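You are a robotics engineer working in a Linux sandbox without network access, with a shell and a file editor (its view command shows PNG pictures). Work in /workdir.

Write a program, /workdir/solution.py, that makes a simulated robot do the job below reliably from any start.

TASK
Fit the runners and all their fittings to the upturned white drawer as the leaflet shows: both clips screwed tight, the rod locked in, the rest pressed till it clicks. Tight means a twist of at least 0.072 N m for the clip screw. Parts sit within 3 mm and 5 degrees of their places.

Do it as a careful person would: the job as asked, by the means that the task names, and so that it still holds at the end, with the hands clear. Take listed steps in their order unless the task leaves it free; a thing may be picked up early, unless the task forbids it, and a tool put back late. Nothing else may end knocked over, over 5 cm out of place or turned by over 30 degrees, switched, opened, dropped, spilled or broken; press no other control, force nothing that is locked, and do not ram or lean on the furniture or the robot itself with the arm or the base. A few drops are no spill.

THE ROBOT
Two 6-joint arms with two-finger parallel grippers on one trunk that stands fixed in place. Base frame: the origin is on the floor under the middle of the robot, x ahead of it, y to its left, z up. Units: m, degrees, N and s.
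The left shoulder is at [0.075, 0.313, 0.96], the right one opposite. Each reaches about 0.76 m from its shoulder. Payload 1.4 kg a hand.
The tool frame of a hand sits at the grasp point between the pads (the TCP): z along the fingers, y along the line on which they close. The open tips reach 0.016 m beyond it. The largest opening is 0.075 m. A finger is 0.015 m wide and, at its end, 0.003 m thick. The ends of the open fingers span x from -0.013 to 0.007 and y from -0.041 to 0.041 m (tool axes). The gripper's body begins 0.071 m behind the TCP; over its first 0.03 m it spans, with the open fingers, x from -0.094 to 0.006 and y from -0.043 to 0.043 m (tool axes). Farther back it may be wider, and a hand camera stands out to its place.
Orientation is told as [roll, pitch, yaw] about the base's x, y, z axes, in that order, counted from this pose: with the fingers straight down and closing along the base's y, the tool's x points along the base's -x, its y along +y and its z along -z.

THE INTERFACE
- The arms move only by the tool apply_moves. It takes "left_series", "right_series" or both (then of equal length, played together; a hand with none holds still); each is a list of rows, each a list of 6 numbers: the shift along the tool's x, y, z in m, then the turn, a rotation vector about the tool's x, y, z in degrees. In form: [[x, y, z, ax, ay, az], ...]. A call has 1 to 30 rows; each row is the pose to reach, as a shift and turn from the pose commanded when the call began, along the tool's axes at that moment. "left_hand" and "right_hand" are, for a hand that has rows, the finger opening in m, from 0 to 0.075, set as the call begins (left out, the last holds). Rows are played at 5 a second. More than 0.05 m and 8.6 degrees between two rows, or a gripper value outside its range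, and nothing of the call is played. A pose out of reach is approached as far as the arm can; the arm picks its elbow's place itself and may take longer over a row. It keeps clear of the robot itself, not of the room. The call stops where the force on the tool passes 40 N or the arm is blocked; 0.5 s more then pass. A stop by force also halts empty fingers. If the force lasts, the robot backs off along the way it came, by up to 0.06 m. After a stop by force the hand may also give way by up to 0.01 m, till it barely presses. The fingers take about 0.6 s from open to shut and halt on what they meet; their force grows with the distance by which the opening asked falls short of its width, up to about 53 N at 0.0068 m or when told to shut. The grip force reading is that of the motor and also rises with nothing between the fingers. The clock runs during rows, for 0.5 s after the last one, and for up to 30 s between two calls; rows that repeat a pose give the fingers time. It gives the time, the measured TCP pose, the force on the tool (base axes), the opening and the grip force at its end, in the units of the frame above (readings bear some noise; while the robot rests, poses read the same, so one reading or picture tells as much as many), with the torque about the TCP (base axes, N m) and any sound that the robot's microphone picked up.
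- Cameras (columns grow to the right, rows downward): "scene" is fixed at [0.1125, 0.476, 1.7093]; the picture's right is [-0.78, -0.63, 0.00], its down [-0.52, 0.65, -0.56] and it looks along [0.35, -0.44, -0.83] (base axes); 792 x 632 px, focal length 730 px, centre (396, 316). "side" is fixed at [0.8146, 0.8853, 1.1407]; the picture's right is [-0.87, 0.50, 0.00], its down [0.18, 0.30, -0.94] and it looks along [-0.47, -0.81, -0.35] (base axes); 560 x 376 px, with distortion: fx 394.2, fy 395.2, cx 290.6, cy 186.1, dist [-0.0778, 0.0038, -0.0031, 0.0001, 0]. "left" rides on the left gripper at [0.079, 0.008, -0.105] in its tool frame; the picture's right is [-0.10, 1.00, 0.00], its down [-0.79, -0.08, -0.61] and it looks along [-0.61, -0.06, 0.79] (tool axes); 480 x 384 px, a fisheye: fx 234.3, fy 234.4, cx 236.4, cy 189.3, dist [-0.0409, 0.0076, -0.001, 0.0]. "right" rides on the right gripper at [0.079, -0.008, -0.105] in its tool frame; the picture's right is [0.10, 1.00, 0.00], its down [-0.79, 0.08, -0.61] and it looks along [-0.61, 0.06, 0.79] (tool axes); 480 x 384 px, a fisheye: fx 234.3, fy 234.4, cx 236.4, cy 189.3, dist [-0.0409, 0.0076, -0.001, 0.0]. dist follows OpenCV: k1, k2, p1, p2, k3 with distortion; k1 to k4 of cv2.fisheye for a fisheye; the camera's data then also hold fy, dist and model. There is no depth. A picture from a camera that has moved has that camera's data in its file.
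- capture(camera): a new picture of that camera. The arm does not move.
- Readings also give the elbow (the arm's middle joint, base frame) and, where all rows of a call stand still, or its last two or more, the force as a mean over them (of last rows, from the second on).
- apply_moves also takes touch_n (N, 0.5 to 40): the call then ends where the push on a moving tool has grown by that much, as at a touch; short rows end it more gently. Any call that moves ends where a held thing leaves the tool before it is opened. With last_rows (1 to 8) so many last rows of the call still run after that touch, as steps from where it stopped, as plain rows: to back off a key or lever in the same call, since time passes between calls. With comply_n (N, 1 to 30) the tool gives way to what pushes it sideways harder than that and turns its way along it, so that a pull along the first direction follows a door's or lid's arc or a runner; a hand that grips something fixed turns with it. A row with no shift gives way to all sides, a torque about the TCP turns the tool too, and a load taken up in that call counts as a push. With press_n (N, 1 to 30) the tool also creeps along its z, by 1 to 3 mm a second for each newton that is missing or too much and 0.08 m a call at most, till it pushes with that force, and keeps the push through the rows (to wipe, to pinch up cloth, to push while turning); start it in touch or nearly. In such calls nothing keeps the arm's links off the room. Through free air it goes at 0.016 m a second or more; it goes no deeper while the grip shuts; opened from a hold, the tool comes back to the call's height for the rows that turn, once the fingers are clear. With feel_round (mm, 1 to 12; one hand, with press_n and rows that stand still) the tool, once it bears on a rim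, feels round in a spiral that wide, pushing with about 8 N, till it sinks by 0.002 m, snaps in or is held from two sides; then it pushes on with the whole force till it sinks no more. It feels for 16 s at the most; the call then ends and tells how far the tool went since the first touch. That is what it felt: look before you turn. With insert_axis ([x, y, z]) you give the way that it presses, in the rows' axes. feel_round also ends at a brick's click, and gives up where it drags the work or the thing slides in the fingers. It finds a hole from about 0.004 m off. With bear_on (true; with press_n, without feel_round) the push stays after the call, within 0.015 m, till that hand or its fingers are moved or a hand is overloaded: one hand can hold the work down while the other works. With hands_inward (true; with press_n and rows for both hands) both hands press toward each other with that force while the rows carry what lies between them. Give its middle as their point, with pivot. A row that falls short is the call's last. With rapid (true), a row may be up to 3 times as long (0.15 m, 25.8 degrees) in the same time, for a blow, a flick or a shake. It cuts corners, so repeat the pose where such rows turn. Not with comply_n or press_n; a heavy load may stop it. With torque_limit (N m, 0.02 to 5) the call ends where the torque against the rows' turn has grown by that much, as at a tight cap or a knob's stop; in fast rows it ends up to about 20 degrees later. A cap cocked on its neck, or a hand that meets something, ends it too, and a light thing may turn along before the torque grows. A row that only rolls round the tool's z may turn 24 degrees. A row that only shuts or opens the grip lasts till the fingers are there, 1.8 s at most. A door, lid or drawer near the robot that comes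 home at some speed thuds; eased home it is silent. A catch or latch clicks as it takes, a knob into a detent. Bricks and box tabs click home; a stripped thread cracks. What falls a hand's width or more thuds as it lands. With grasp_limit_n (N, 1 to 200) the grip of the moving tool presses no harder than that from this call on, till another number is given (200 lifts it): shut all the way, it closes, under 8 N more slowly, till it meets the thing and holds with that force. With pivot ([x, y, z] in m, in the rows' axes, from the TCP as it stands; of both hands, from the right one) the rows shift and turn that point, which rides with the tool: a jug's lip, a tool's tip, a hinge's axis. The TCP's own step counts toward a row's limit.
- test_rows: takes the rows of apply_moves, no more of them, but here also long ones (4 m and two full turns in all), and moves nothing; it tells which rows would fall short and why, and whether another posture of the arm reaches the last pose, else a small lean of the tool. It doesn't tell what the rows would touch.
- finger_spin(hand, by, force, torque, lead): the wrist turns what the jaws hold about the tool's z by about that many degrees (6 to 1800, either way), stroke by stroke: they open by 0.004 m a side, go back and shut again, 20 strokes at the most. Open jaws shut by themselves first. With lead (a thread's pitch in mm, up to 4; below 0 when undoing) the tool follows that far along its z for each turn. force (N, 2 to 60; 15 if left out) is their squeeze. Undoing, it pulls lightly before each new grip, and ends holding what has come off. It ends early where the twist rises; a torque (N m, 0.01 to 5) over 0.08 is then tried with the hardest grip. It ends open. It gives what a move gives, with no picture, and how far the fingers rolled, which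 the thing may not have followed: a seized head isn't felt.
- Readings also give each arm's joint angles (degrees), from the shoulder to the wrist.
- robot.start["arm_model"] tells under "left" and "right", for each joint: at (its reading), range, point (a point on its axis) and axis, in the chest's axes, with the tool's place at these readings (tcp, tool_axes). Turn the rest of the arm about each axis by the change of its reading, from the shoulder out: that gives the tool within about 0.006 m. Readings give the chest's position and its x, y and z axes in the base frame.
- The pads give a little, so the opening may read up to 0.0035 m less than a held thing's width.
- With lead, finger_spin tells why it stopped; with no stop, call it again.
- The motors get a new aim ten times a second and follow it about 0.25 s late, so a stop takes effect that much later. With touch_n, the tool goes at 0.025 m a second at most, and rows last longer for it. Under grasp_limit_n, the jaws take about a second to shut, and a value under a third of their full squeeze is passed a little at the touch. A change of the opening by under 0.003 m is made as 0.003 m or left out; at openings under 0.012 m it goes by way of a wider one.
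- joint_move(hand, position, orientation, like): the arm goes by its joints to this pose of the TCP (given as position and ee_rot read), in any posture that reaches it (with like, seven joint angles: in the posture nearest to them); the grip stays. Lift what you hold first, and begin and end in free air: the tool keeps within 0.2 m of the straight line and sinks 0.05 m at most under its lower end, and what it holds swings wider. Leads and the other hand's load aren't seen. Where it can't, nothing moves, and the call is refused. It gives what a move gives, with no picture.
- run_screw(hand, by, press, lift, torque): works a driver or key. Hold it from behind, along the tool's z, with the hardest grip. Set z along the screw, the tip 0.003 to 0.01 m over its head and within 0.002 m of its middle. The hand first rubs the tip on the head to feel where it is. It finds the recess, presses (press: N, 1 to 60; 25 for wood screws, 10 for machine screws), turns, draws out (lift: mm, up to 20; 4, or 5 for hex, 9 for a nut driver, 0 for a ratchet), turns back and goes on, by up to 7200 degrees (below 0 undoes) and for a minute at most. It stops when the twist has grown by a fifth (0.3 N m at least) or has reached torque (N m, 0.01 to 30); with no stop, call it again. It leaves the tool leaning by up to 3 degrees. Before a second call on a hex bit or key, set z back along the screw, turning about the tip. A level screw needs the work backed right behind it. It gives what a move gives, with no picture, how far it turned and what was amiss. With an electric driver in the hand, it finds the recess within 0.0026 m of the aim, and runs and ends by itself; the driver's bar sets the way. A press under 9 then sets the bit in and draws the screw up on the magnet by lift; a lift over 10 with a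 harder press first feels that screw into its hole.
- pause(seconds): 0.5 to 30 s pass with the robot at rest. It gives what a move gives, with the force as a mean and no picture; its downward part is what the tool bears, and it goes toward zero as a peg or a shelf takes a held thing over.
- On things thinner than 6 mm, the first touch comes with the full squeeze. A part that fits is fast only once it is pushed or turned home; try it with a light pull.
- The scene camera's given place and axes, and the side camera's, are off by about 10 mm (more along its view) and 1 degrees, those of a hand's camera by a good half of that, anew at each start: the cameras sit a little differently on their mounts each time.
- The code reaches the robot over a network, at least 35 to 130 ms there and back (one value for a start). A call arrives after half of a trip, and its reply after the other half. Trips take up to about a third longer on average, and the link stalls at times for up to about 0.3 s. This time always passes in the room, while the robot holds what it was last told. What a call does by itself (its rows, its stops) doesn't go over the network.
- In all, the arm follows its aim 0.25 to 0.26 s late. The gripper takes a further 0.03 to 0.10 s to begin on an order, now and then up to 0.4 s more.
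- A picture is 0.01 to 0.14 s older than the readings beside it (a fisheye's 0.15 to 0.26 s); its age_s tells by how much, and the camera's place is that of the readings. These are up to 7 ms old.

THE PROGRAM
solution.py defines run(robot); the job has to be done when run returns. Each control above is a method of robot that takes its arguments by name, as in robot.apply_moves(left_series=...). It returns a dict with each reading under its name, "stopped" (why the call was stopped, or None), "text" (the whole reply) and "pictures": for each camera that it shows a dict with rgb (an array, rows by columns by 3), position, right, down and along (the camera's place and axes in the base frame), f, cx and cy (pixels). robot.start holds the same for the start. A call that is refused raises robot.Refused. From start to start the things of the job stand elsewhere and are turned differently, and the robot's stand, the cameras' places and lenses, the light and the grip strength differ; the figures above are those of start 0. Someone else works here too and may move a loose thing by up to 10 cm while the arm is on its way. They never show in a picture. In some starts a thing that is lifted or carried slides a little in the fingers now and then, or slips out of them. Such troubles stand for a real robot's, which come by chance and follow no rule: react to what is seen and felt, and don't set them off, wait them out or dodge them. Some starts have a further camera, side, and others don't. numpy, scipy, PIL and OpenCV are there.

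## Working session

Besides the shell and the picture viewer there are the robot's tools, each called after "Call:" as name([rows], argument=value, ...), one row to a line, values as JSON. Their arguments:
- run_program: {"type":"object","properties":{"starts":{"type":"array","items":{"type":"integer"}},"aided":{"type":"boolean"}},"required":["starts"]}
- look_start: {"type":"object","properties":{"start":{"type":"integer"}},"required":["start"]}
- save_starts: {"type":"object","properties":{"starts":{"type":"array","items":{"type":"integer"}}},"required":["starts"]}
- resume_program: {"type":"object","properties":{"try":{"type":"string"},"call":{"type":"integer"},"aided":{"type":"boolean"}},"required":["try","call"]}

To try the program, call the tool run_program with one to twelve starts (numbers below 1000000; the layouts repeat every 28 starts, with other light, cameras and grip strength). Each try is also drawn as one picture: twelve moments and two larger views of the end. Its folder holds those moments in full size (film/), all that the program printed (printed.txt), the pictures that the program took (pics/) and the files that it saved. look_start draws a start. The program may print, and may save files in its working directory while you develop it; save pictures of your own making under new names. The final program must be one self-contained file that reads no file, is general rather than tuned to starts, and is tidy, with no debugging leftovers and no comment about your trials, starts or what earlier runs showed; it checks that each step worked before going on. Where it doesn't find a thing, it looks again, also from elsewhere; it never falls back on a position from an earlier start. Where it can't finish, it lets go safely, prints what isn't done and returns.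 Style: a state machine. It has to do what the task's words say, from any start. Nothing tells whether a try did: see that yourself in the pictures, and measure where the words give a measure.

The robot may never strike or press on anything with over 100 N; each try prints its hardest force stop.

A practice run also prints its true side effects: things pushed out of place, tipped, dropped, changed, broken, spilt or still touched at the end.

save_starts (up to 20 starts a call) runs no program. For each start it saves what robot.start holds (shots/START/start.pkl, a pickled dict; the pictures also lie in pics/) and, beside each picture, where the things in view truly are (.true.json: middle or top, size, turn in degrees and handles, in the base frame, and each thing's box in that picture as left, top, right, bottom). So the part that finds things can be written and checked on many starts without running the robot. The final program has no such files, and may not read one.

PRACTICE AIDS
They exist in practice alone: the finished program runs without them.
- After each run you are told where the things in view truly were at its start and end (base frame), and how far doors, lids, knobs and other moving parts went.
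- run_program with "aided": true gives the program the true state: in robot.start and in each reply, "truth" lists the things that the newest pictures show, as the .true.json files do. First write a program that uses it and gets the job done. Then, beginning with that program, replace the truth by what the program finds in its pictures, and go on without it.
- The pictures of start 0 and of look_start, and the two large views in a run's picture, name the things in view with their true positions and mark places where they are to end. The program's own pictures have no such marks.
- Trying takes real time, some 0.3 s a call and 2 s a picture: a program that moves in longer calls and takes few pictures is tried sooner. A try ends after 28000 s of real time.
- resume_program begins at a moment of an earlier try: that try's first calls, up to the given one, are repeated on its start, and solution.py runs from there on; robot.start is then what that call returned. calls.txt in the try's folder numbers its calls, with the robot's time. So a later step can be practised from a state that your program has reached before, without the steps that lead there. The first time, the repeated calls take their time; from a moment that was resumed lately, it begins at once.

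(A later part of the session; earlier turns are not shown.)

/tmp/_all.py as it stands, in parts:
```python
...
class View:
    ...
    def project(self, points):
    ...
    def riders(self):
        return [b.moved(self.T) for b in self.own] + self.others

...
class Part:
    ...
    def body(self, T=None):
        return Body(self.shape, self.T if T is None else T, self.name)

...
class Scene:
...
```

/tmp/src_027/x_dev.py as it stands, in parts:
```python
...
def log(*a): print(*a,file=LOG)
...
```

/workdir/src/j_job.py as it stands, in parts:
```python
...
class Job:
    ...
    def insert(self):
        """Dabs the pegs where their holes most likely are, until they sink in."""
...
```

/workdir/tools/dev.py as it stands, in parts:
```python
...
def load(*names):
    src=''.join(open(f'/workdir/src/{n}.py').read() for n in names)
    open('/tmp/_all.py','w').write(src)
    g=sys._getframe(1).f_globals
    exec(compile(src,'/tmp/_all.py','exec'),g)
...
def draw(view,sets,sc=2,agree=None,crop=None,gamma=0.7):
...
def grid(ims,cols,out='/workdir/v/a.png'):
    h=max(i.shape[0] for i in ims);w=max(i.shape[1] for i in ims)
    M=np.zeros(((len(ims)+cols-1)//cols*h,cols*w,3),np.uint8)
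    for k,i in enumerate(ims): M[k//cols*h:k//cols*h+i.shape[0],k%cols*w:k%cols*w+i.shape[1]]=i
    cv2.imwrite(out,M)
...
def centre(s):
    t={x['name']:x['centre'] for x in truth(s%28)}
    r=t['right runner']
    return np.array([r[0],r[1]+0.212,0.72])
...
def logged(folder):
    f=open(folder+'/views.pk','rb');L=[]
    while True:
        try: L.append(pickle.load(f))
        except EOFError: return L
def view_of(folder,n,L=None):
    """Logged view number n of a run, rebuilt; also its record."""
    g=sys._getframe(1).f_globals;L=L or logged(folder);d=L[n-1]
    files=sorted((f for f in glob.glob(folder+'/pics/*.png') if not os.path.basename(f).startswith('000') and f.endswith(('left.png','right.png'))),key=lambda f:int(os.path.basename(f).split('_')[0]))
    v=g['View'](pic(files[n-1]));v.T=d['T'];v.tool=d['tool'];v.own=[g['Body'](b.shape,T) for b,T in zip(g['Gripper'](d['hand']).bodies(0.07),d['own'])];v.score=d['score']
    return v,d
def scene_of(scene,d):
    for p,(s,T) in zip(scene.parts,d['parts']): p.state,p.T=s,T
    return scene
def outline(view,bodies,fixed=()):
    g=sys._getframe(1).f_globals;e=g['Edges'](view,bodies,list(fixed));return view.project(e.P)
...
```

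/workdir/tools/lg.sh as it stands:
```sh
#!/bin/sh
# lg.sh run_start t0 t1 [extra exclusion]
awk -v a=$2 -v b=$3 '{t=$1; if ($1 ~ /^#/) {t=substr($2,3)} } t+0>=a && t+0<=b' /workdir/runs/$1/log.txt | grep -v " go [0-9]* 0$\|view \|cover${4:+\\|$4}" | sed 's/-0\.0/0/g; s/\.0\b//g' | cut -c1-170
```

```bash
cd /workdir && sh tools/lg.sh 027_start15 187 420 | head -90
```

```text
  187 check 0.79 [0.3 -0.4 -1.2 -0.2 0.4 -0.5] () TRUE([-88 -72 88] -91 0)
  187 == right screw slot 0 #94 [-135 -345 19] tilt 0
  187 take R 2.2/2.9 w9 o23 lean20f cz0 tip [-0.4 0 -1] c [0 1 0] 
  191 hover 0.04 True [0 0 0 0 0 0] tilt 0/0 ERR[0 0 0]
  194 reach 0 [0.1 -0.5 1.1] [0.1 -0.3 2.1 0.1 0.5 0.5]
  196 shut 0.0079 0.008823 53
  196 held 0.11 0.11 26 [0.4 0 0.2 0 0.1 0] tilt 0/3 ERR[0.7 -0.3 0]
  199 leave (True lean20f cz0 [-100 -72 97] tilt 0)
  202 held 0.21 0.43 30 [1 0 0.3 -0.1 -33 -0.1] tilt 34/3 ERR[2.7 -0.6 1.1]
  209 dab [0 0 0] [22.4 12.5 6 6.7 -7.4 -0.7] TRUE([-84 -60 103] -111 64)
  211 held 0.12 0.44 34 [-1.8 0.1 -2.4 -0.1 -26.8 -0.1] tilt 36/63 ERR[13.2 0.8 -2.7]
   #107 t=212 apply_moves {'stopped': 'stopped in row 3 (right hand): the force on the tool passed its limit at 40 N (the readings are from after the stop); the commanded
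  212 TROUBLE insert Trouble() (insert)
  217 leave (False lean2f cz0 [-1.5 -312.7 22.5] tilt 82)
  225 held 0.07 0.07 35 [-0.1 0 -0.1 0 0 0] tilt 82/40 ERR[6.5 12.8 5.6]
  237 laid [3 -308.4 31.7] TRUE([-2 -317 21] -37 82)
  241 sighting ((right screw 0.5)) 0.12 tilt 82/82 ERR[0 0.9 1]
  245 sighting ((right screw 0.52)) 0.15 tilt 82/82 ERR[-0.4 0.2 1]
  249 sighting ((right screw 0.51)) 0.15 tilt 82/82 ERR[-0.4 0.3 1]
  249 == right screw loose 2 #125 [-2.4 -316.7 22] tilt 82
  249 take R 2.4/12.3 w9 o23 lean12f cz0 tip [2.2 0 -1.4] c [0 1 0] 
  254 hover 0.15 True [-0.1 0.2 0 0 0 -0.4] tilt 82/82 ERR[-0.5 0.4 1]
  254 == right screw lost 3 #127 [-2.4 -316.7 22] tilt 82
  262 sighting ((right screw 0.48)) 0.16 tilt 82/82 ERR[0.1 0 0.7]
  267 sighting ((right screw 0.53)) 0.13 tilt 82/82 ERR[0.4 0.2 0.7]
  272 sighting ((right screw 0.5)) 0.12 tilt 82/82 ERR[0.6 0.3 0.6]
  272 spot [0.1 -312.1 25] -0.9 right screw
  272 == right screw loose 4 #137 [-1.4 -316.7 21.6] tilt 82
  272 take R 2.5/12.4 w9 o18 lean12f cz0 tip [2.2 0 0.6] c [0 1 0] 
  281 hover 0.22 True [-1 0.3 0 0 0 -0.6] tilt 82/82 ERR[-0.5 0.6 0.6]
  287 reach 1 [0.1 0 -0.4] [0.3 -0.2 2.7 -0.3 0.5 1]
  289 shut 0.0079 0.009019 53.3
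  289 held 0.12 0.12 51 [0.3 0.1 0.1 0 0 0.1] tilt 82/82 ERR[0.7 -0.1 -0.4]
  292 leave (False lean12f cz0 [-1.5 -312.7 22.5] tilt 82)
  300 held 0.29 0.29 51 [-0.3 0.1 -0.2 -0.1 0 0.1] tilt 82/81 ERR[-0.3 0.3 0.4]
  311 laid [1.3 -307 22] TRUE([1 -307 21] 139 82)
  317 sighting ((right screw 0.52)) 0.11 tilt 82/82 ERR[0.6 -0.3 0.9]
  321 sighting ((right screw 0.52)) 0.12 tilt 82/82 ERR[0.5 -0.2 1.2]
  324 sighting ((right screw 0.51)) 0.15 tilt 82/82 ERR[0.6 -0.3 0.8]
  324 == right screw loose 5 #160 [1.6 -307.3 21.8] tilt 82
  324 take R 4.8/9.3 w9 o23 lean22f cz0 tip [2.1 0 1.9] c [0 1 0] 
  334 hover 0.37 True [-0.6 0.3 0.1 0 -0.1 -3.3] tilt 82/82 ERR[0.3 -0.3 0.9]
  338 reach 0 [0.3 0.5 1] [0.4 -0.7 3.2 -0.7 0.3 0.9]
  340 shut 0.0079 0.008754 52.6
  340 held 0.13 0.13 44 [0.5 0.1 0.2 -0.1 0.1 0.1] tilt 82/83 ERR[0.9 -0.1 -0.1]
  343 leave (False lean24f cz0.3 [-1.4 -312.6 25.6] tilt 74)
  345 held 0.16 0.16 44 [0 0.2 0 -0.1 0.1 0.2] tilt 75/74 ERR[-0.8 -0.4 0.1]
  356 laid [1.9 -308.4 22.5] TRUE([2 -307 21] 151 82)
  363 sighting ((right screw 0.5)) 0.07 tilt 82/82 ERR[0.2 0.4 0.5]
  367 sighting ((right screw 0.5)) 0.09 tilt 82/82 ERR[0.1 0.5 0.9]
  371 sighting ((right screw 0.45)) 0.1 tilt 81/82 ERR[0.3 0.2 0.6]
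  371 == right screw loose 6 #180 [2.3 -306.8 21.6] tilt 81
  371 take R 3.2/4.3 w9 o23 lean51c cz0 tip [2.5 0 -0.9] c [0 1 0] 
  376 hover 0 None [0 0 0 0 0 0] tilt 81/82 ERR[0.3 0.2 0.6]
  376 == right screw lost 7 #182 [2.3 -306.8 21.6] tilt 81
  387 sighting ((right screw 0.55)) 0.16 tilt 82/82 ERR[-0.4 0.3 1.4]
  391 sighting ((right screw 0.53)) 0.16 tilt 82/82 ERR[-0.5 0.6 0.9]
  397 sighting ((right screw 0.53)) 0.17 tilt 82/82 ERR[0.1 0.1 0.5]
  397 spot [-0.5 -311.1 25] -0.5 right screw
  397 == right screw loose 8 #192 [2.1 -306.9 21.5] tilt 82
  397 take R 3.2/4.3 w9 o23 lean52c cz0 tip [2.5 0 -0.9] c [0 1 0] 
  400 hover 0 None [0 0 0 0 0 0] tilt 82/82 ERR[0.1 0.1 0.5]
  410 reach 3 [0.6 -0.7 -0.1] [0.7 -1.2 4.2 -1.6 0.4 1.8]
  412 shut 0.0076 0.008897 53
  412 held 0 0 0 [0 0 0 0 0 0] tilt 82/82 ERR[-0.1 -0.3 -0.5]
  414 leave (False lean52c cz0 [-1.5 -312.7 22.5] tilt 82)
  417 held 0 0 0 [0 0 0 0 0 0] tilt 82/82 ERR[-0.4 -0.6 -0.9]
```

```bash
cd /workdir && cat tools/sv.py; grep -n "view" runs/027_start15/log.txt | awk '$2>185 && $2<420' | head -40; cat src/b_shapes.py | head -50
```

```text
"""sv.py run_start cols scale n1 n2 ...: logged views with the model's outline"""
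import sys;sys.path.insert(0,'/workdir/tools');from dev import *
load('a_base','b_shapes','c_vision','d_models','e_arm','f_scene','g_space')
folder='/workdir/runs/'+sys.argv[1];L=logged(folder);scene=Scene();ims=[]
for a in sys.argv[4:]:
    n=int(a.rstrip('r'));v,d=view_of(folder,n,L);scene_of(scene,d)
    B=scene.landmarks()+scene.bodies('loose','set')
    if d['held'] is not None: B.append([p for p in scene.parts if p.name==d['part']][0].body(d['tool']@d['held']))
    im=draw(v,[] if a.endswith('r') else [outline(v,B,v.riders())[::2]],float(sys.argv[3]));cv2.putText(im,a,(3,14),0,0.5,(0,255,0),1);ims.append(im)
grid(ims,int(sys.argv[2]))
98:  187   view 33 #94 0.66 [-0.3 0.3 -0.3 0.0 -0.0 0.1]
103:  191   view 34 #96 0.71 [0.9 0.2 0.5 -0.0 -0.1 0.0]
108:  196   view 35 #99 0.73 [-0.2 -0.1 -0.2 -0.0 0.1 -0.1]
112:  202   view 36 #102 0.69 [0.4 -0.5 -0.2 -0.0 -0.0 0.1]
115:  211   view 37 #106 0.63 [-1.3 -0.2 0.1 0.0 0.0 0.1]
121:  225   view 38 #113 0.58 [-0.5 -1.2 0.3 -0.0 0.1 -0.1]
125:  238   view 39 #119 0.61 [0.2 -0.1 0.1 0.1 0.0 0.1]
127:  241   view 40 #121 0.59 [-0.0 -1.2 0.1 -0.0 0.1 0.1]
130:  245   view 41 #123 0.59 [0.0 -0.2 -0.2 -0.1 0.0 -0.1]
133:  249   view 42 #125 0.56 [0.9 -1.2 -0.7 -0.0 0.0 -0.0]
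138:  254   view 43 #127 0.61 [0.1 0.3 -0.2 0.0 -0.0 0.0]
143:  256   view 44 #129 0.61 [-0.4 -0.6 -0.1 0.1 -0.0 -0.1]
145:  258   view 45 #131 0.63 [0.1 0.1 0.1 -0.1 0.1 0.1]
147:  262   view 46 #133 0.56 [0.9 0.1 0.3 -0.2 -0.2 -0.0]
150:  267   view 47 #135 0.67 [-1.0 -0.1 -0.1 0.1 0.2 -0.0]
153:  272   view 48 #137 0.66 [-0.4 1.2 -0.2 -0.0 -0.1 0.0]
159:  281   view 49 #140 0.64 [-0.0 -0.4 -0.4 0.1 -0.0 0.0]
164:  289   view 50 #144 0.59 [0.3 0.5 -0.1 -0.0 -0.1 0.1]
168:  300   view 51 #148 0.62 [0.2 1.1 -0.1 -0.0 0.1 -0.2]
172:  313   view 52 #154 0.72 [0.6 0.8 -0.1 -0.0 -0.1 0.1]
174:  317   view 53 #156 0.6 [0.3 0.3 -0.0 -0.1 -0.1 -0.1]
177:  321   view 54 #158 0.52 [0.6 -0.8 -0.2 0.0 -0.1 -0.1]
180:  324   view 55 #160 0.6 [-0.3 1.0 -0.4 0.1 0.2 -0.0]
185:  334   view 56 #162 0.61 [-0.4 1.0 -0.3 -0.0 0.2 -0.0]
190:  340   view 57 #165 0.65 [0.4 0.2 0.2 -0.1 -0.0 -0.1]
194:  345   view 58 #168 0.7 [-0.2 -1.1 0.2 -0.1 0.1 -0.2]
198:  359   view 59 #174 0.76 [-0.0 0.5 0.1 0.1 -0.0 -0.0]
200:  363   view 60 #176 0.58 [0.3 0.7 -0.3 -0.0 -0.0 0.0]
203:  367   view 61 #178 0.52 [0.3 -1.0 -0.2 0.0 -0.1 0.1]
206:  371   view 62 #180 0.61 [0.2 -0.3 0.0 0.1 0.0 -0.0]
211:  376   view 63 #182 0.67 [0.1 -0.0 0.5 0.2 0.2 -0.2]
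216:  381   view 64 #184 0.56 [-0.2 0.0 0.1 0.0 0.0 0.1]
218:  383   view 65 #186 0.6 [0.1 -0.2 -0.5 -0.1 -0.1 0.1]
220:  387   view 66 #188 0.6 [-0.3 -0.5 -0.3 -0.0 0.0 0.1]
223:  391   view 67 #190 0.71 [0.7 0.9 -0.2 0.0 -0.2 0.0]
226:  397   view 68 #192 0.61 [-0.2 0.2 -0.3 0.0 0.1 -0.2]
232:  400   view 69 #194 0.68 [0.6 -0.2 0.7 0.2 0.1 -0.2]
237:  412   view 70 #200 0.63 [0.0 0.0 0.0 0.0 0.0 0.0]
241:  417   view 71 #203 0.69 [-0.0 -0.8 -0.2 0.0 0.1 -0.1]

# ---------------------------------------------------------------- shapes: unions of convex solids, in mm

PAINTS = {
    'unknown': (120, 110, 100), 'table': (150, 108, 76), 'board': (178, 138, 88), 'block': (150, 104, 60),
    'white': (215, 198, 184), 'walnut': (120, 80, 50), 'pit': (62, 46, 30), 'bore': (105, 92, 82),
    'black': (42, 38, 36), 'deep': (20, 18, 17), 'steel': (122, 116, 116), 'grey': (112, 106, 102),
    'red': (160, 36, 30), 'blue': (48, 72, 128), 'orange': (205, 92, 26), 'ivory': (200, 185, 162),
    'hand': (46, 42, 41), 'yellow': (200, 150, 50), 'paper': (205, 185, 162)}
PAINT = {name: i for i, name in enumerate(PAINTS)}
COLOURS = np.array(list(PAINTS.values()), np.float32)
MARK = 0.04


def box(paint, x0, x1, y0, y1, z0, z1):
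    return paint, np.array([[x, y, z] for x in (x0, x1) for y in (y0, y1) for z in (z0, z1)], float)


def soft_box(paint, x0, x1, y0, y1, z0, z1, r):
    """A box with edges rounded by r."""
    h = math.sqrt(0.5)
    octant = np.array([[1, 0, 0], [0, 1, 0], [0, 0, 1], [h, h, 0], [h, 0, h], [0, h, h]]) * r
    inner = box(paint, x0 + r, x1 - r, y0 + r, y1 - r, z0 + r, z1 - r)[1]
    signs = box(paint, -1, 1, -1, 1, -1, 1)[1]
    return paint, np.vstack([c + s * octant for c, s in zip(inner, signs)])


def lathe(paint, x, y, profile, axis=2, sides=20):
    """A convex body of revolution; profile lists (radius, place along the axis)."""
    a = np.arange(sides) * 2 * math.pi / sides
    grow = 2 / (1 + math.cos(math.pi / sides))
    V = np.vstack([np.c_[x + grow * r * np.cos(a), y + grow * r * np.sin(a), np.full(sides, z)] for r, z in profile])
    return paint, np.roll(V, axis - 2, 1)


def peg(paint, x, y, r, z0, z1, axis=2, sides=20):
    return lathe(paint, x, y, [(r, z0), (r, z1)], axis, sides)


def round_hole(paint, x, y, r, z):
    return peg(paint, x, y, r, z - MARK, z + MARK, sides=16)


def slot_hole(paint, x, y, length, width, z):
    return box(paint, x - length / 2, x + length / 2, y - width / 2, y + width / 2, z - MARK, z + MARK)


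def mirrored(solids, side):
    return [(paint, V * [1, side, 1]) for paint, V in solids]
```

```bash
cd /workdir && cat tools/dev.py; cat > tools/zv.py <<'E'
"""zv.py run_start cols zoom half n1 n2 ...: logged views cropped round the current part, raw and with outline"""
import sys;sys.path.insert(0,'/workdir/tools');from dev import *
load('a_base','b_shapes','c_vision','d_models','e_arm','f_scene','g_space')
folder='/workdir/runs/'+sys.argv[1];L=logged(folder);scene=Scene();ims=[];z=float(sys.argv[3]);h=int(sys.argv[4])
for a in sys.argv[5:]:
    n=int(a);v,d=view_of(folder,n,L);scene_of(scene,d);p=[p for p in scene.parts if p.name==d['part']][0]
    b=p.body(d['tool']@d['held']) if d['held'] is not None else p.body()
    c=np.clip(v.project(b.centre())[0],h,(v.width-h-1,v.height-h-1)).astype(int)
    for lines in([],[outline(v,[b],v.riders())[::3]]):
        im=draw(v,lines,z)[int((c[1]-h)*z):int((c[1]+h)*z),int((c[0]-h)*z):int((c[0]+h)*z)].copy();cv2.putText(im,a,(3,14),0,0.5,(0,255,0),1);ims.append(im)
grid(ims,int(sys.argv[2]))
E
python tools/zv.py 027_start15 6 3.5 30 34 35 36 43 49 50 51 56 57
```

```text
import sys,json,glob,pickle,os,time
def load(*names):
    src=''.join(open(f'/workdir/src/{n}.py').read() for n in names)
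    open('/tmp/_all.py','w').write(src)
    g=sys._getframe(1).f_globals
    exec(compile(src,'/tmp/_all.py','exec'),g)
import cv2,numpy as np
np.set_printoptions(precision=4,suppress=True,linewidth=160)
def pic(f):
    p=json.load(open(f[:-4]+'.json')); p['rgb']=cv2.imread(f)[:,:,::-1].copy(); return p
def draw(view,sets,sc=2,agree=None,crop=None,gamma=0.7):
    im=(np.clip(view.rgb/np.percentile(view.rgb,99),0,1)**gamma*255).astype(np.uint8)[:,:,::-1]
    x0,y0=0,0
    if crop is not None:
        x0,y0,S=int(crop[0]-crop[2]//2),int(crop[1]-crop[2]//2),crop[2]
        im=cv2.copyMakeBorder(im,400,400,400,400,0)[y0+400:y0+400+S,x0+400:x0+400+S]
    im=cv2.resize(im,None,fx=sc,fy=sc,interpolation=cv2.INTER_CUBIC)
    for k,px in enumerate(sets):
        for i,p in enumerate(px):
            a=1 if agree is None else agree[k][i]
            q=((p-[x0,y0]+0.5)*sc-0.5)*16
            if abs(q).max()<1e6: cv2.circle(im,(int(q[0]),int(q[1])),12,(0,255,0) if a>0.4 else (255,0,255),-1,cv2.LINE_AA,4)
    return im
def grid(ims,cols,out='/workdir/v/a.png'):
    h=max(i.shape[0] for i in ims);w=max(i.shape[1] for i in ims)
    M=np.zeros(((len(ims)+cols-1)//cols*h,cols*w,3),np.uint8)
    for k,i in enumerate(ims): M[k//cols*h:k//cols*h+i.shape[0],k%cols*w:k%cols*w+i.shape[1]]=i
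    cv2.imwrite(out,M)
def truth(s):
    return json.load(open(f'/workdir/shots/{s}/pics/000_scene.true.json'))['things']
def centre(s):
    t={x['name']:x['centre'] for x in truth(s%28)}
    r=t['right runner']
    return np.array([r[0],r[1]+0.212,0.72])
def views_of(folder):
    """Views saved by a survey, rebuilt."""
    g=sys._getframe(1).f_globals;out=[];G={h:g['Gripper'](h) for h in('left','right')}
    for d in pickle.load(open(folder+'/views.pkl','rb')):
        v=g['View'](dict(rgb=d['rgb'],f=d['focal'][0],fy=d['focal'][1],cx=d['middle'][0],cy=d['middle'][1],dist=d['dist'],model=d['model'],right=[1,0,0],down=[0,1,0],along=[0,0,1],position=[0,0,0]))
        v.T=d['T'];v.own=[g['Body'](b.shape,T) for b,T in zip(G[d['hand']].bodies(0.07),d['own'])];v.tag=d['tag'];v.hand=d['hand'];v.score=d['score'];v.placed=v.score>0.42;out.append(v)
    return out
def logged(folder):
    f=open(folder+'/views.pk','rb');L=[]
    while True:
        try: L.append(pickle.load(f))
        except EOFError: return L
def view_of(folder,n,L=None):
    """Logged view number n of a run, rebuilt; also its record."""
    g=sys._getframe(1).f_globals;L=L or logged(folder);d=L[n-1]
    files=sorted((f for f in glob.glob(folder+'/pics/*.png') if not os.path.basename(f).startswith('000') and f.endswith(('left.png','right.png'))),key=lambda f:int(os.path.basename(f).split('_')[0]))
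    v=g['View'](pic(files[n-1]));v.T=d['T'];v.tool=d['tool'];v.own=[g['Body'](b.shape,T) for b,T in zip(g['Gripper'](d['hand']).bodies(0.07),d['own'])];v.score=d['score']
    return v,d
def scene_of(scene,d):
    for p,(s,T) in zip(scene.parts,d['parts']): p.state,p.T=s,T
    return scene
def outline(view,bodies,fixed=()):
    g=sys._getframe(1).f_globals;e=g['Edges'](view,bodies,list(fixed));return view.project(e.P)
def arm_of(folder,n,L=None):
    """An Arm calibrated by the logged views up to number n, standing where it took that view."""
    g=sys._getframe(1).f_globals;L=L or logged(folder);d=L[n-1];hand=d['hand']
    A=g['Arm'].__new__(g['Arm']);A.hand,A.side,A.gripper,A.mount,A.q=hand,g['SIGN'][hand],g['Gripper'](hand),d['mount'],d['q']
    first=[e for e in L if e['hand']==hand][0];board=g['forward'](hand,first['q'])@g['inv'](first['tool'])
    A.calibration=c=g['Calibration'](hand,g['pose'](None,g['apply'](g['forward'](hand,first['q']),(0,0,0))-first['tool'][:3,3]))
    for e in L[:n]:
        if e['hand']==hand and e['score']>0.4: B=4*c.doubt(e['q']);c.learn(e['q'],0.0,e['tool'],B,np.linalg.inv(np.linalg.inv(B)+g['stiffness'](0.0004,0.1)))
    A.opening=A.width=0.075;A.bias=g['USUAL_BIAS'];A.adrift=False;A.burden=0;A.burden_at=np.zeros(3);A.heard=[];A.command=A.read=g['forward'](hand,A.q);A.rest=g['solve'](hand,g['pose'](g['DOWN'],(0.27,0.42*A.side,0.97)))
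    return A
```

View /workdir/v/a.png

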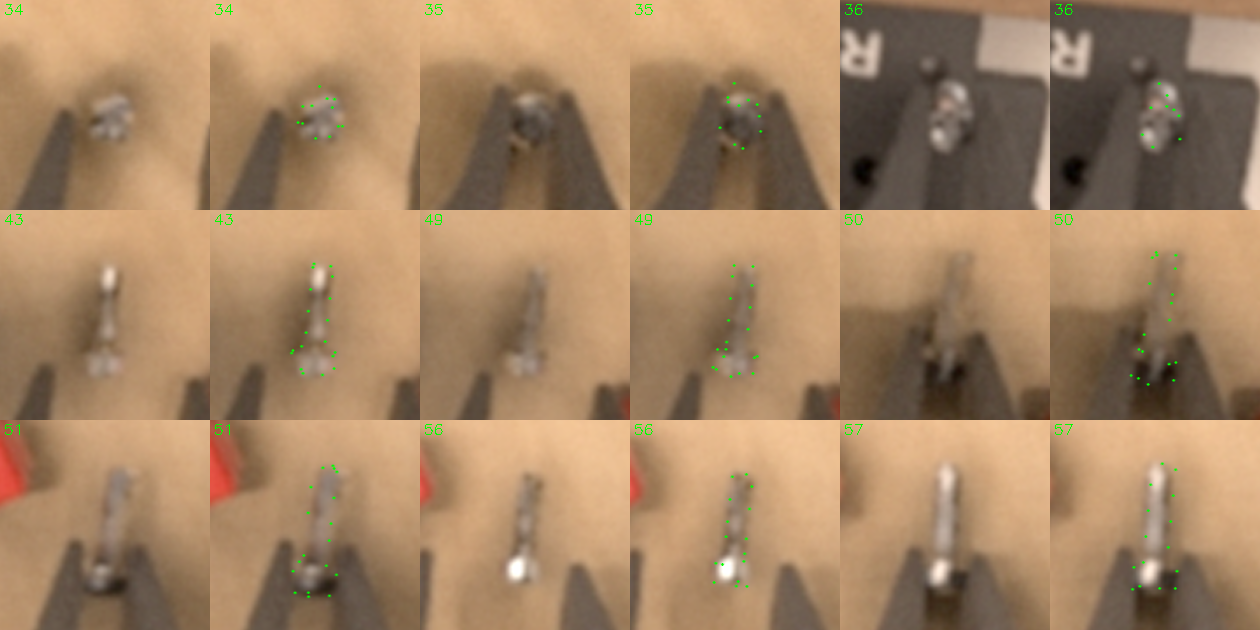

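```bash
cd /workdir && python - <<'E'
import re,glob
for f in sorted(glob.glob('runs/027_*/log.txt')):
    L=open(f).read().split('\n');cur='';st=''
    for i,l in enumerate(L):
        m=re.match(r'\s*(\d+) == (rod|\w+ \w+) (\w+)',l)
        if m: cur,st=m[2],m[3]
        if ' take ' in l: tk=' '.join(l.split()[3:8])
        if ' hover ' in l and 'screw' not in cur and 'runner' not in cur:
            nxt=[x for x in L[i+1:i+3] if ' == ' in x]
            if nxt:
                v=[x for x in L[i-3:i] if 'view' in x];c=[x for x in L[i-2:i] if 'cover' in x]
                print(f[9:16],cur,st,tk,'v'+v[-1].split()[2],c[-1].split()[2:],re.sub(r'-?0\.0\b','0',l.strip()))
E
```

```text
start0/ left lever loose 2.1/3.3 w26 o35 lean28c cz0.3 v61 ['4888', '4874'] 845 hover 0.62 True [-0.1 0 0.3 0 0.2 -0.2] tilt 20/22 ERR[0.9 -0.1 -0.1]
start0/ left lever loose 0.4/0.6 w22 o36 lean10f cz-0.0 v79 ['9010', '8808'] 1022 hover 0.1 True [-0.3 -0.1 0.1 0 0.3 -0.6] tilt 90/90 ERR[-0.6 0.1 0.1]
start0/ left lever loose 0.4/0.6 w22 o36 lean10f cz-0.0 v85 ['9374', '8974'] 1057 hover 0.11 True [-0.3 -0.5 0.1 0.2 0.1 -1.3] tilt 89/90 ERR[-0.9 -0.1 0.3]
start0/ left lever loose 1.0/3.1 w38 o52 lean60c cz0.0 v100 ['5083', '4861'] 1215 hover 0.56 True [-0.1 -0.2 -0.1 -0.8 -0.3 -0.2] tilt 90/90 ERR[0 0.5 0.3]
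start0/ left lever loose 2.7/3.7 w22 o36 lean20c cz-0.0 v104 ['8768', '8390'] 1256 hover 0.22 True [-0.1 0.1 0 -0.1 0.1 -0.1] tilt 90/90 ERR[0 0.9 0.1]
start0/ left lever loose 2.6/3.6 w22 o36 lean20c cz-0.0 v108 ['9055', '8670'] 1278 hover 0.25 True [-0.1 -0.2 0 0.1 0.2 0.1] tilt 89/90 ERR[-0.4 0.5 0.1]
start0/ left bearing loose 4.8/6.0 w22 o36 lean51c cz0.0 v223 ['5144', '3858'] 2227 hover 0.14 True [0 -0.7 0.7 0.1 0.6 -0.4] tilt 92/90 ERR[1.1 3.4 4.9]
start0/ right buffer loose 5.2/15.5 w22 o36 lean50c cz0.0 v261 ['1', '0'] 2563 hover 0.62 None [0.1 1.0 0.3 1.1 0.4 -1.8] tilt 92/91 ERR[-2.1 0.3 -0.6]
start14 left lever loose 0.3/10.4 w42 o56 lean10c cz-0.0 v347 ['1184', '1076'] 1696 hover 0.62 True [0.3 -0.2 -0.6 0.4 -0.5 0.4] tilt 89/90 ERR[0.1 -0.3 -1.2]
start14 left wheel loose 5.5/15.8 w17 o33 lean65f cz-0.3 v376 ['819', '642'] 2030 hover 0.11 True [0.9 -0.1 0.4 0 0 -0.2] tilt 126/38 ERR[-3.2 -5.2 6.2]
start14 right buffer slot 0.5/0.6 w16 o30 lean10c cz0.0 v438 ['616', '7'] 2620 hover 0.05 False [0 0 0 0 0 0] tilt 0
start19 right buffer loose 0.9/9.7 w21 o35 lean0f cz-0.0 v96 ['544', '468'] 1262 hover 0.61 True [-0.6 -0.4 -0.1 0 -0.1 -1.2] tilt 90/91 ERR[-0.5 0.1 -0.6]
start19 right buffer loose 0.8/9.7 w16 o30 lean60c cz-0.0 v109 ['468', '356'] 1365 hover 0.75 True [0.2 -1.3 0.4 0.9 -0.4 -0.2] tilt 179/180 ERR[0.7 -0.8 0.9]
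start19 right buffer loose 0.5/0.6 w16 o30 lean10c cz0.0 v123 ['0', '0'] 1516 hover 0.85 None [-0.3 0.2 -0.5 -0.1 -0.1 0.1] tilt 1/0 ERR[1.5 0.3 -0.6]
start19 right buffer loose 9.3/19.6 w21 o35 lean10c cz0.0 v145 ['47', '10'] 1662 hover 0 False [-0.1 -1.5 0 0.1 0 0.9] tilt 90/0 ERR[37.3 54.4 -19.5]
start19 left bearing loose 0.8/2.0 w28 o42 lean60c cz-0.0 v273 ['1215', '1022'] 2273 hover 0.78 True [-0.1 0 -0.3 0.2 0.6 0.2] tilt 90/90 ERR[-0.8 0.1 -0.4]
start19 left bearing loose 1.0/2.8 w28 o42 lean41f cz0.0 v277 ['1387', '1316'] 2315 hover 0.85 True [-0.1 0.2 -0.3 0.9 1.0 0.1] tilt 90/90 ERR[0.4 0.2 -0.3]
start22 right wheel loose 0.1/2.5 w22 o66 lean0f cz-0.0 v129 ['1.213e+04', '1.167e+04'] 1446 hover 0.65 True [0.2 0 0.2 0.8 0.6 0] tilt 90/90 ERR[0.3 -0.4 0.8]
start25 right wheel loose 7.3/8.7 w22 o31 lean19f cz-0.3 v59 ['769', '761'] 789 hover 0.14 True [-0.2 0.2 -0.1 0 0 -0.2] tilt 42/38 ERR[1.2 -0.1 0.3]
start25 left buffer loose 0.5/0.6 w16 o30 lean9c cz-0.0 v96 ['0', '0'] 1206 hover 0.92 None [-0.1 -0.4 -0.7 0.3 -0.1 0.1] tilt 0/0 ERR[1.7 1.0 -1.1]
start25 left buffer loose 7.8/18.2 w19 o33 lean10c cz0.0 v104 ['1', '0'] 1261 hover 0 None [0 0 0 0 0 0] tilt 63/0 ERR[35.6 -58.8 -18.4]
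start3/ left clip loose 0.5/3.0 w26 o40 lean0f cz0.0 v47 ['9665', '9643'] 410 hover 0.45 True [0.1 -0.4 0.1 0.1 0.1 0.1] tilt 0/0 ERR[-0.9 0.6 -0.2]
start3/ left clip loose 0.8/1.3 w26 o40 lean30c cz0.0 v62 ['9092', '9040'] 600 hover 0.46 True [-0.1 -0.1 -0.1 0 0.3 -0.1] tilt 0/0 ERR[0 0.9 -0.3]
start3/ left buffer loose 1.8/3.9 w16 o25 lean52c cz0.3 v162 ['286', '0'] 1676 hover 0.21 False [-0.5 -0.8 0.4 0 0 -0.2] tilt 91
```

```bash
cd /workdir && sh tools/lg.sh 027_start0 830 870; sh tools/lg.sh 027_start0 1200 1230; sh tools/lg.sh 027_start19 1255 1275;  sh tools/lg.sh 027_start19 1505 1530; sh tools/lg.sh 027_start19 2265 2330 sighting; python tools/sv.py 027_start0 3 0.9 79 85 104 61 100 223
```

```text
  835 sighting ((left runner 0.74)) 0.13 tilt 20/22 ERR[1 -0.1 -0.4]
  835 spot [-41.2 208.4 25] -1.1 left runner
  835 == left lever loose 0 #344 [196.8 184.6 6.6] tilt 90
  835 rake left buffer [184.6 352 8.1] [0 1 0] 0.1133
  835 take L 2.1/3.3 w26 o35 lean28c cz0.3 tip [79.3 0 14.2] c [0 1 0] 
  845 hover 0.62 True [-0.1 0 0.3 0 0.2 -0.2] tilt 20/22 ERR[0.9 -0.1 -0.1]
  866 reach 6 [-1.7 1.7 -3.3] [1.8 -3.3 5.6 -0.5 0.3 0.2]
 1205 sighting ((left buffer 0.85)) 0.15 tilt 90/91 ERR[0.6 0.1 -0.5]
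 1205 spot [241 422.9 7] -0.9 left buffer
 1205 == left lever loose 0 #489 [196.8 184.6 6.6] tilt 90
 1205 rake left lever [199.7 185.4 6.6] [0 1 0] 0.2806
 1205 take L 1/3.1 w38 o52 lean60c cz0 tip [-47.5 10.9 18.8] c [0 0 -1] 
 1215 hover 0.56 True [-0.1 -0.2 -0.1 -0.8 -0.3 -0.2] tilt 90/90 ERR[0 0.5 0.3]
 1229 reach 4 [2 0.2 7.5] [0.1 -4.7 -3.8 10.4 0.2 -4.6]
 1255 check 0.59 [0.2 0.5 -1 0.3 0.6 0.1] (snap) 
 1255 == right buffer loose 0 #541 [24.1 -442.5 7.5] tilt 90
 1255 take R 0.9/9.7 w21 o35 lean0f cz0 tip [3.9 -1 3.5] c [0 0 1] 
 1262 hover 0.61 True [-0.6 -0.4 -0.1 0 -0.1 -1.2] tilt 90/91 ERR[-0.5 0.1 -0.6]
 1273 reach 3 [-0.4 4.3 14] [3 -15 -6.6 15.2 1 -5.1]
   #649 t=1505 apply_moves {'right hand out of reach, approached as far as the arm can': "row 1 (row 1: the arm would meet the robot's body; short by 0.011 m and 3 degree
 1505 TROUBLE press Trouble() (press release rise)
   #651 t=1508 apply_moves {'right hand out of reach, approached as far as the arm can': "row 3 (row 3: the arm would meet the robot's body; short by 0.006 m and 1 degree
 1513 == right buffer loose 11 #653 [-94.2 -113.9 111.9] tilt 1
 1513 take R 0.5/0.6 w16 o30 lean10c cz0 tip [1.7 0 3.3] c [0 1 0] 
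 1516 hover 0.85 None [-0.3 0.2 -0.5 -0.1 -0.1 0.1] tilt 1/0 ERR[1.5 0.3 -0.6]
 2270 == left bearing loose 3 #1029 [-90.6 298.1 28.9] tilt 90
 2270 take L 0.8/2 w28 o42 lean60c cz0 tip [0 -1.1 16.7] c [-1 0 0] 
 2273 hover 0.78 True [-0.1 0 -0.3 0.2 0.6 0.2] tilt 90/90 ERR[-0.8 0.1 -0.4]
 2291 reach 6 [-5 -2.9 -0.7] [2.8 1.4 1.1 6.7 -1.4 4.6]
 2296 == left bearing lost 4 #1041 [-90.8 298.1 28.6] tilt 90
 2306 spot [-92.1 295.6 25] -1 left bearing
 2306 == left bearing loose 5 #1047 [-90.5 298 28.9] tilt 91
 2306 take L 1/2.8 w28 o42 lean41f cz0 tip [0 0.4 18.9] c [-1 0 0] 
 2315 hover 0.85 True [-0.1 0.2 -0.3 0.9 1 0.1] tilt 90/90 ERR[0.4 0.2 -0.3]
```

View /workdir/v/a.png

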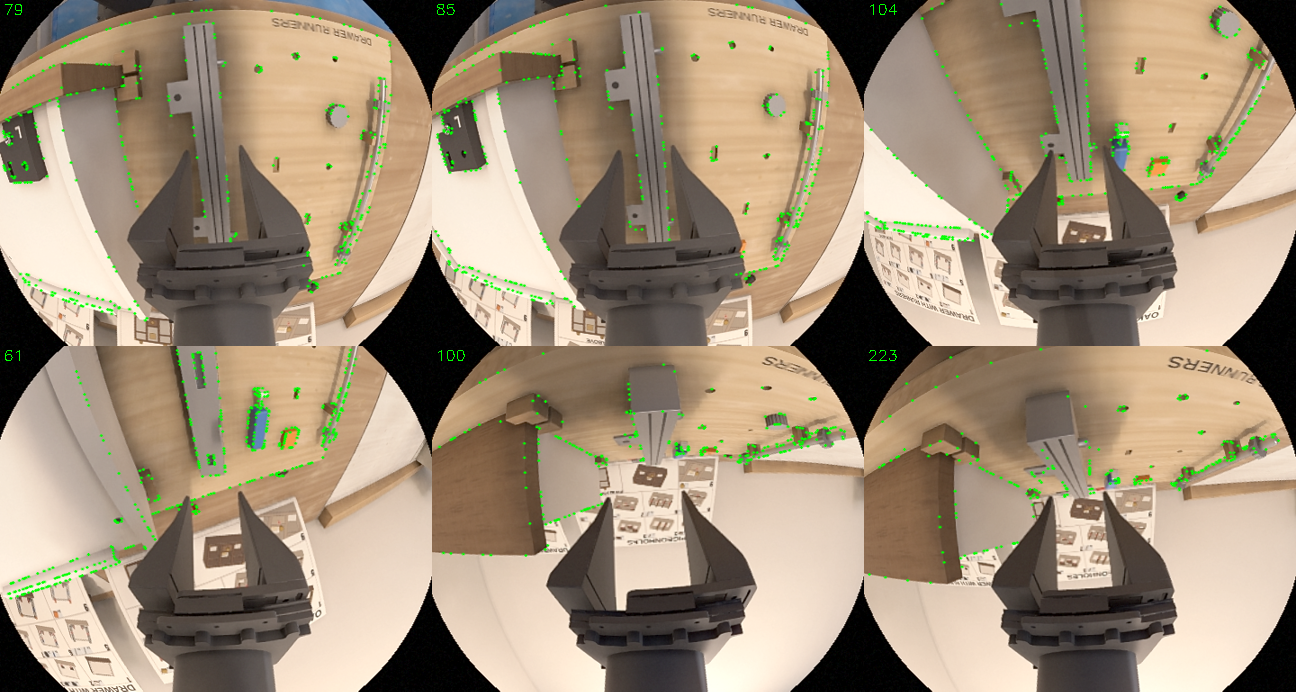

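```bash
cd /workdir && sh tools/lg.sh 027_start19 2471 2660 "sighting\|spot" | head -50; grep " view" runs/027_start19/log.txt | awk '$1>2471 && $1<2560' | awk '{printf "%s:%s ",$1,$3}'; grep -h -A12 "== rod" runs/027_start{15,22,25,0,3}/log.txt | grep "check\|dab\|push\|held" | cut -c1-140 | head -30
```

```text
 2471 check 0.55 [0.2 -0.2 0.6 0.5 -0.7 0] (snap) TRUE([99 115 115] 90 0)
 2471 == rod slot 0 #1119 [0 395 36] tilt 0
 2471 take L 0.1/0.6 w8 o22 lean10c cz0 tip [1.7 0 -6.8] c [0 1 0] 
 2474 hover 0.4 True [-0.5 0.4 0 0 0 -0.2] tilt 0/9 ERR[-0.5 0.4 0]
 2481 reach 1 [-1 -0.2 -0.4] [3.6 4.3 2.2 3.1 0.6 2]
 2482 shut 0.0069 0.007948 57.5
 2482 held 0.35 0.35 69 [-0.1 0 0 0 0 0.1] tilt 0/10 ERR[-0.5 0.6 0]
 2485 leave (True lean18c cz0.3 [99 0 119] tilt 15)
 2490 held 0.65 0.65 73 [0 0 0 0 -0.1 0] tilt 15/5 ERR[1 0.3 -0.8]
 2496 dab [0 0 0] [0.4 -1.3 13.4 -0.9 0.3 0.5] TRUE([98 -2 133] -90 5)
 2503 dab [-0.1 0.7 0] [-1 -1.4 10.6 -1 0.6 0.4] TRUE([98 -1 130] -90 6)
 2510 push 6 [0.2 -0.8 9.7 -0.8 -0.5 0.9] [0.9 0.1 6.9] () TRUE([99 -1 129] -90 7)
 2513 held 0.49 0.49 78 [-0.2 0.1 -0.2 0 -1.8 -0.3] tilt 15/6 ERR[0.1 -0.2 -0.1]
 2516 leave (True lean17c cz0.3 [99 0 119] tilt 15)
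 2517 held 0.51 0.51 77 [0 -0.2 0 -0.1 -0.2 0.1] tilt 16/6 ERR[0.3 -0.5 0.3]
 2524 dab [0 0 0] [-0.5 -1.2 13.3 -0.7 0.4 0.4] TRUE([98 -1 133] -90 5)
 2531 dab [0.2 0.9 0] [0.3 1.6 0.5 0.5 0.1 0.3] TRUE([98 1 119] -90 4)
 2538 push 6 [0.6 2.3 0 0.3 0 0.3] [0.7 -0.6 3.9] () TRUE([98 1 119] -90 4)
 2541 held 0.69 0.69 79 [0.1 0.2 0 0.1 0 0.4] tilt 15/4 ERR[0.9 -0.3 0.2]
 2546 check 0.66 [0.4 0.6 1.8 1.3 0.1 0.6] () TRUE([98 1 119] -90 5)
 2546 == rod lost 1 #1152 [99 1 119.2] tilt 15
 2582 == rod set 2 #1172 [99 0 119] tilt 15
 2582 take L 0.3/0.8 w8 o22 lean18c cz0.3 tip [1.7 0 -6.8] c [0 1 0] 
 2585 hover 0.62 True [0.6 0.2 0 0.1 0 0.3] tilt 15/5 ERR[1.6 -0.8 0]
 2594 reach 2 [-1.1 -0.1 -0.7] [3.4 4.4 1.3 2.8 1.4 0.9]
 2595 shut 0.0069 0.007948 57
 2595 held 0.77 0.77 78 [0.6 0.1 -0.1 0.1 -0.1 0.5] tilt 15/5 ERR[0.5 0.8 0]
 2602 push 6 [0.8 0.8 -0.6 0.2 -0.2 -0.2] [3.5 -1.2 4.6] () TRUE([99 1 119] -90 5)
 2605 held 0.72 0.72 78 [0 0 0 0 0.1 0] tilt 15/5 ERR[0.3 -0.1 -0.2]
 2607 pull False [7.1 -1.1 18.7] ()
 2610 leave (True lean18c cz0.3 [99 0 119] tilt 15)
 2612 held 0.58 0.58 75 [0.1 0 0.1 -0.1 -0.2 -0.3] tilt 15/6 ERR[0.4 0.8 -0.8]
 2618 dab [0 0 0] [-0.1 -2.3 15.9 -1 0 0.1] TRUE([98 -2 135] -90 6)
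 2623 dab [0 0.7 0] [0.4 -1 14.7 -0.9 0.2 0.2] TRUE([99 -1 134] -90 6)
 2623 held 0.64 0.64 75 [0 0 0 0 -0.8 -0.1] tilt 15/6 ERR[0.2 0.1 0.2]
 2631 dab [-0.4 1.6 0] [0.9 2.6 1.1 -0.3 0.5 0.1] TRUE([98 2 120] -90 5)
 2638 push 6 [0.6 2.1 -0.3 0.3 0 0.1] [2.9 -1.5 4.5] () TRUE([98 2 119] -90 6)
 2640 held 0.68 0.68 77 [0.2 0 0.1 0.1 -0.5 0.4] tilt 15/6 ERR[0.3 -0.2 -0.8]
 2645 check 0.64 [0.4 1.1 1.9 1.1 0.1 0.5] () TRUE([99 2 119] -90 6)
 2645 == rod lost 3 #1202 [99.3 2.1 118.3] tilt 15
2474:291 2482:292 2490:293 2513:294 2517:295 2541:296 2546:297 2548:298 2550:299 2553:300 2557:301  2195 held 0.28 0.28 54 [0.2 -0.1 -0.0 -0.0 0.2 -0.0] tilt 180/9 ERR[-0.8 0.6 0.1]
 2626 held 0.31 0.31 62 [-0.1 -0.1 0.0 -0.1 -0.0 -0.1] tilt 0/10 ERR[-0.4 0.5 0.0]
```

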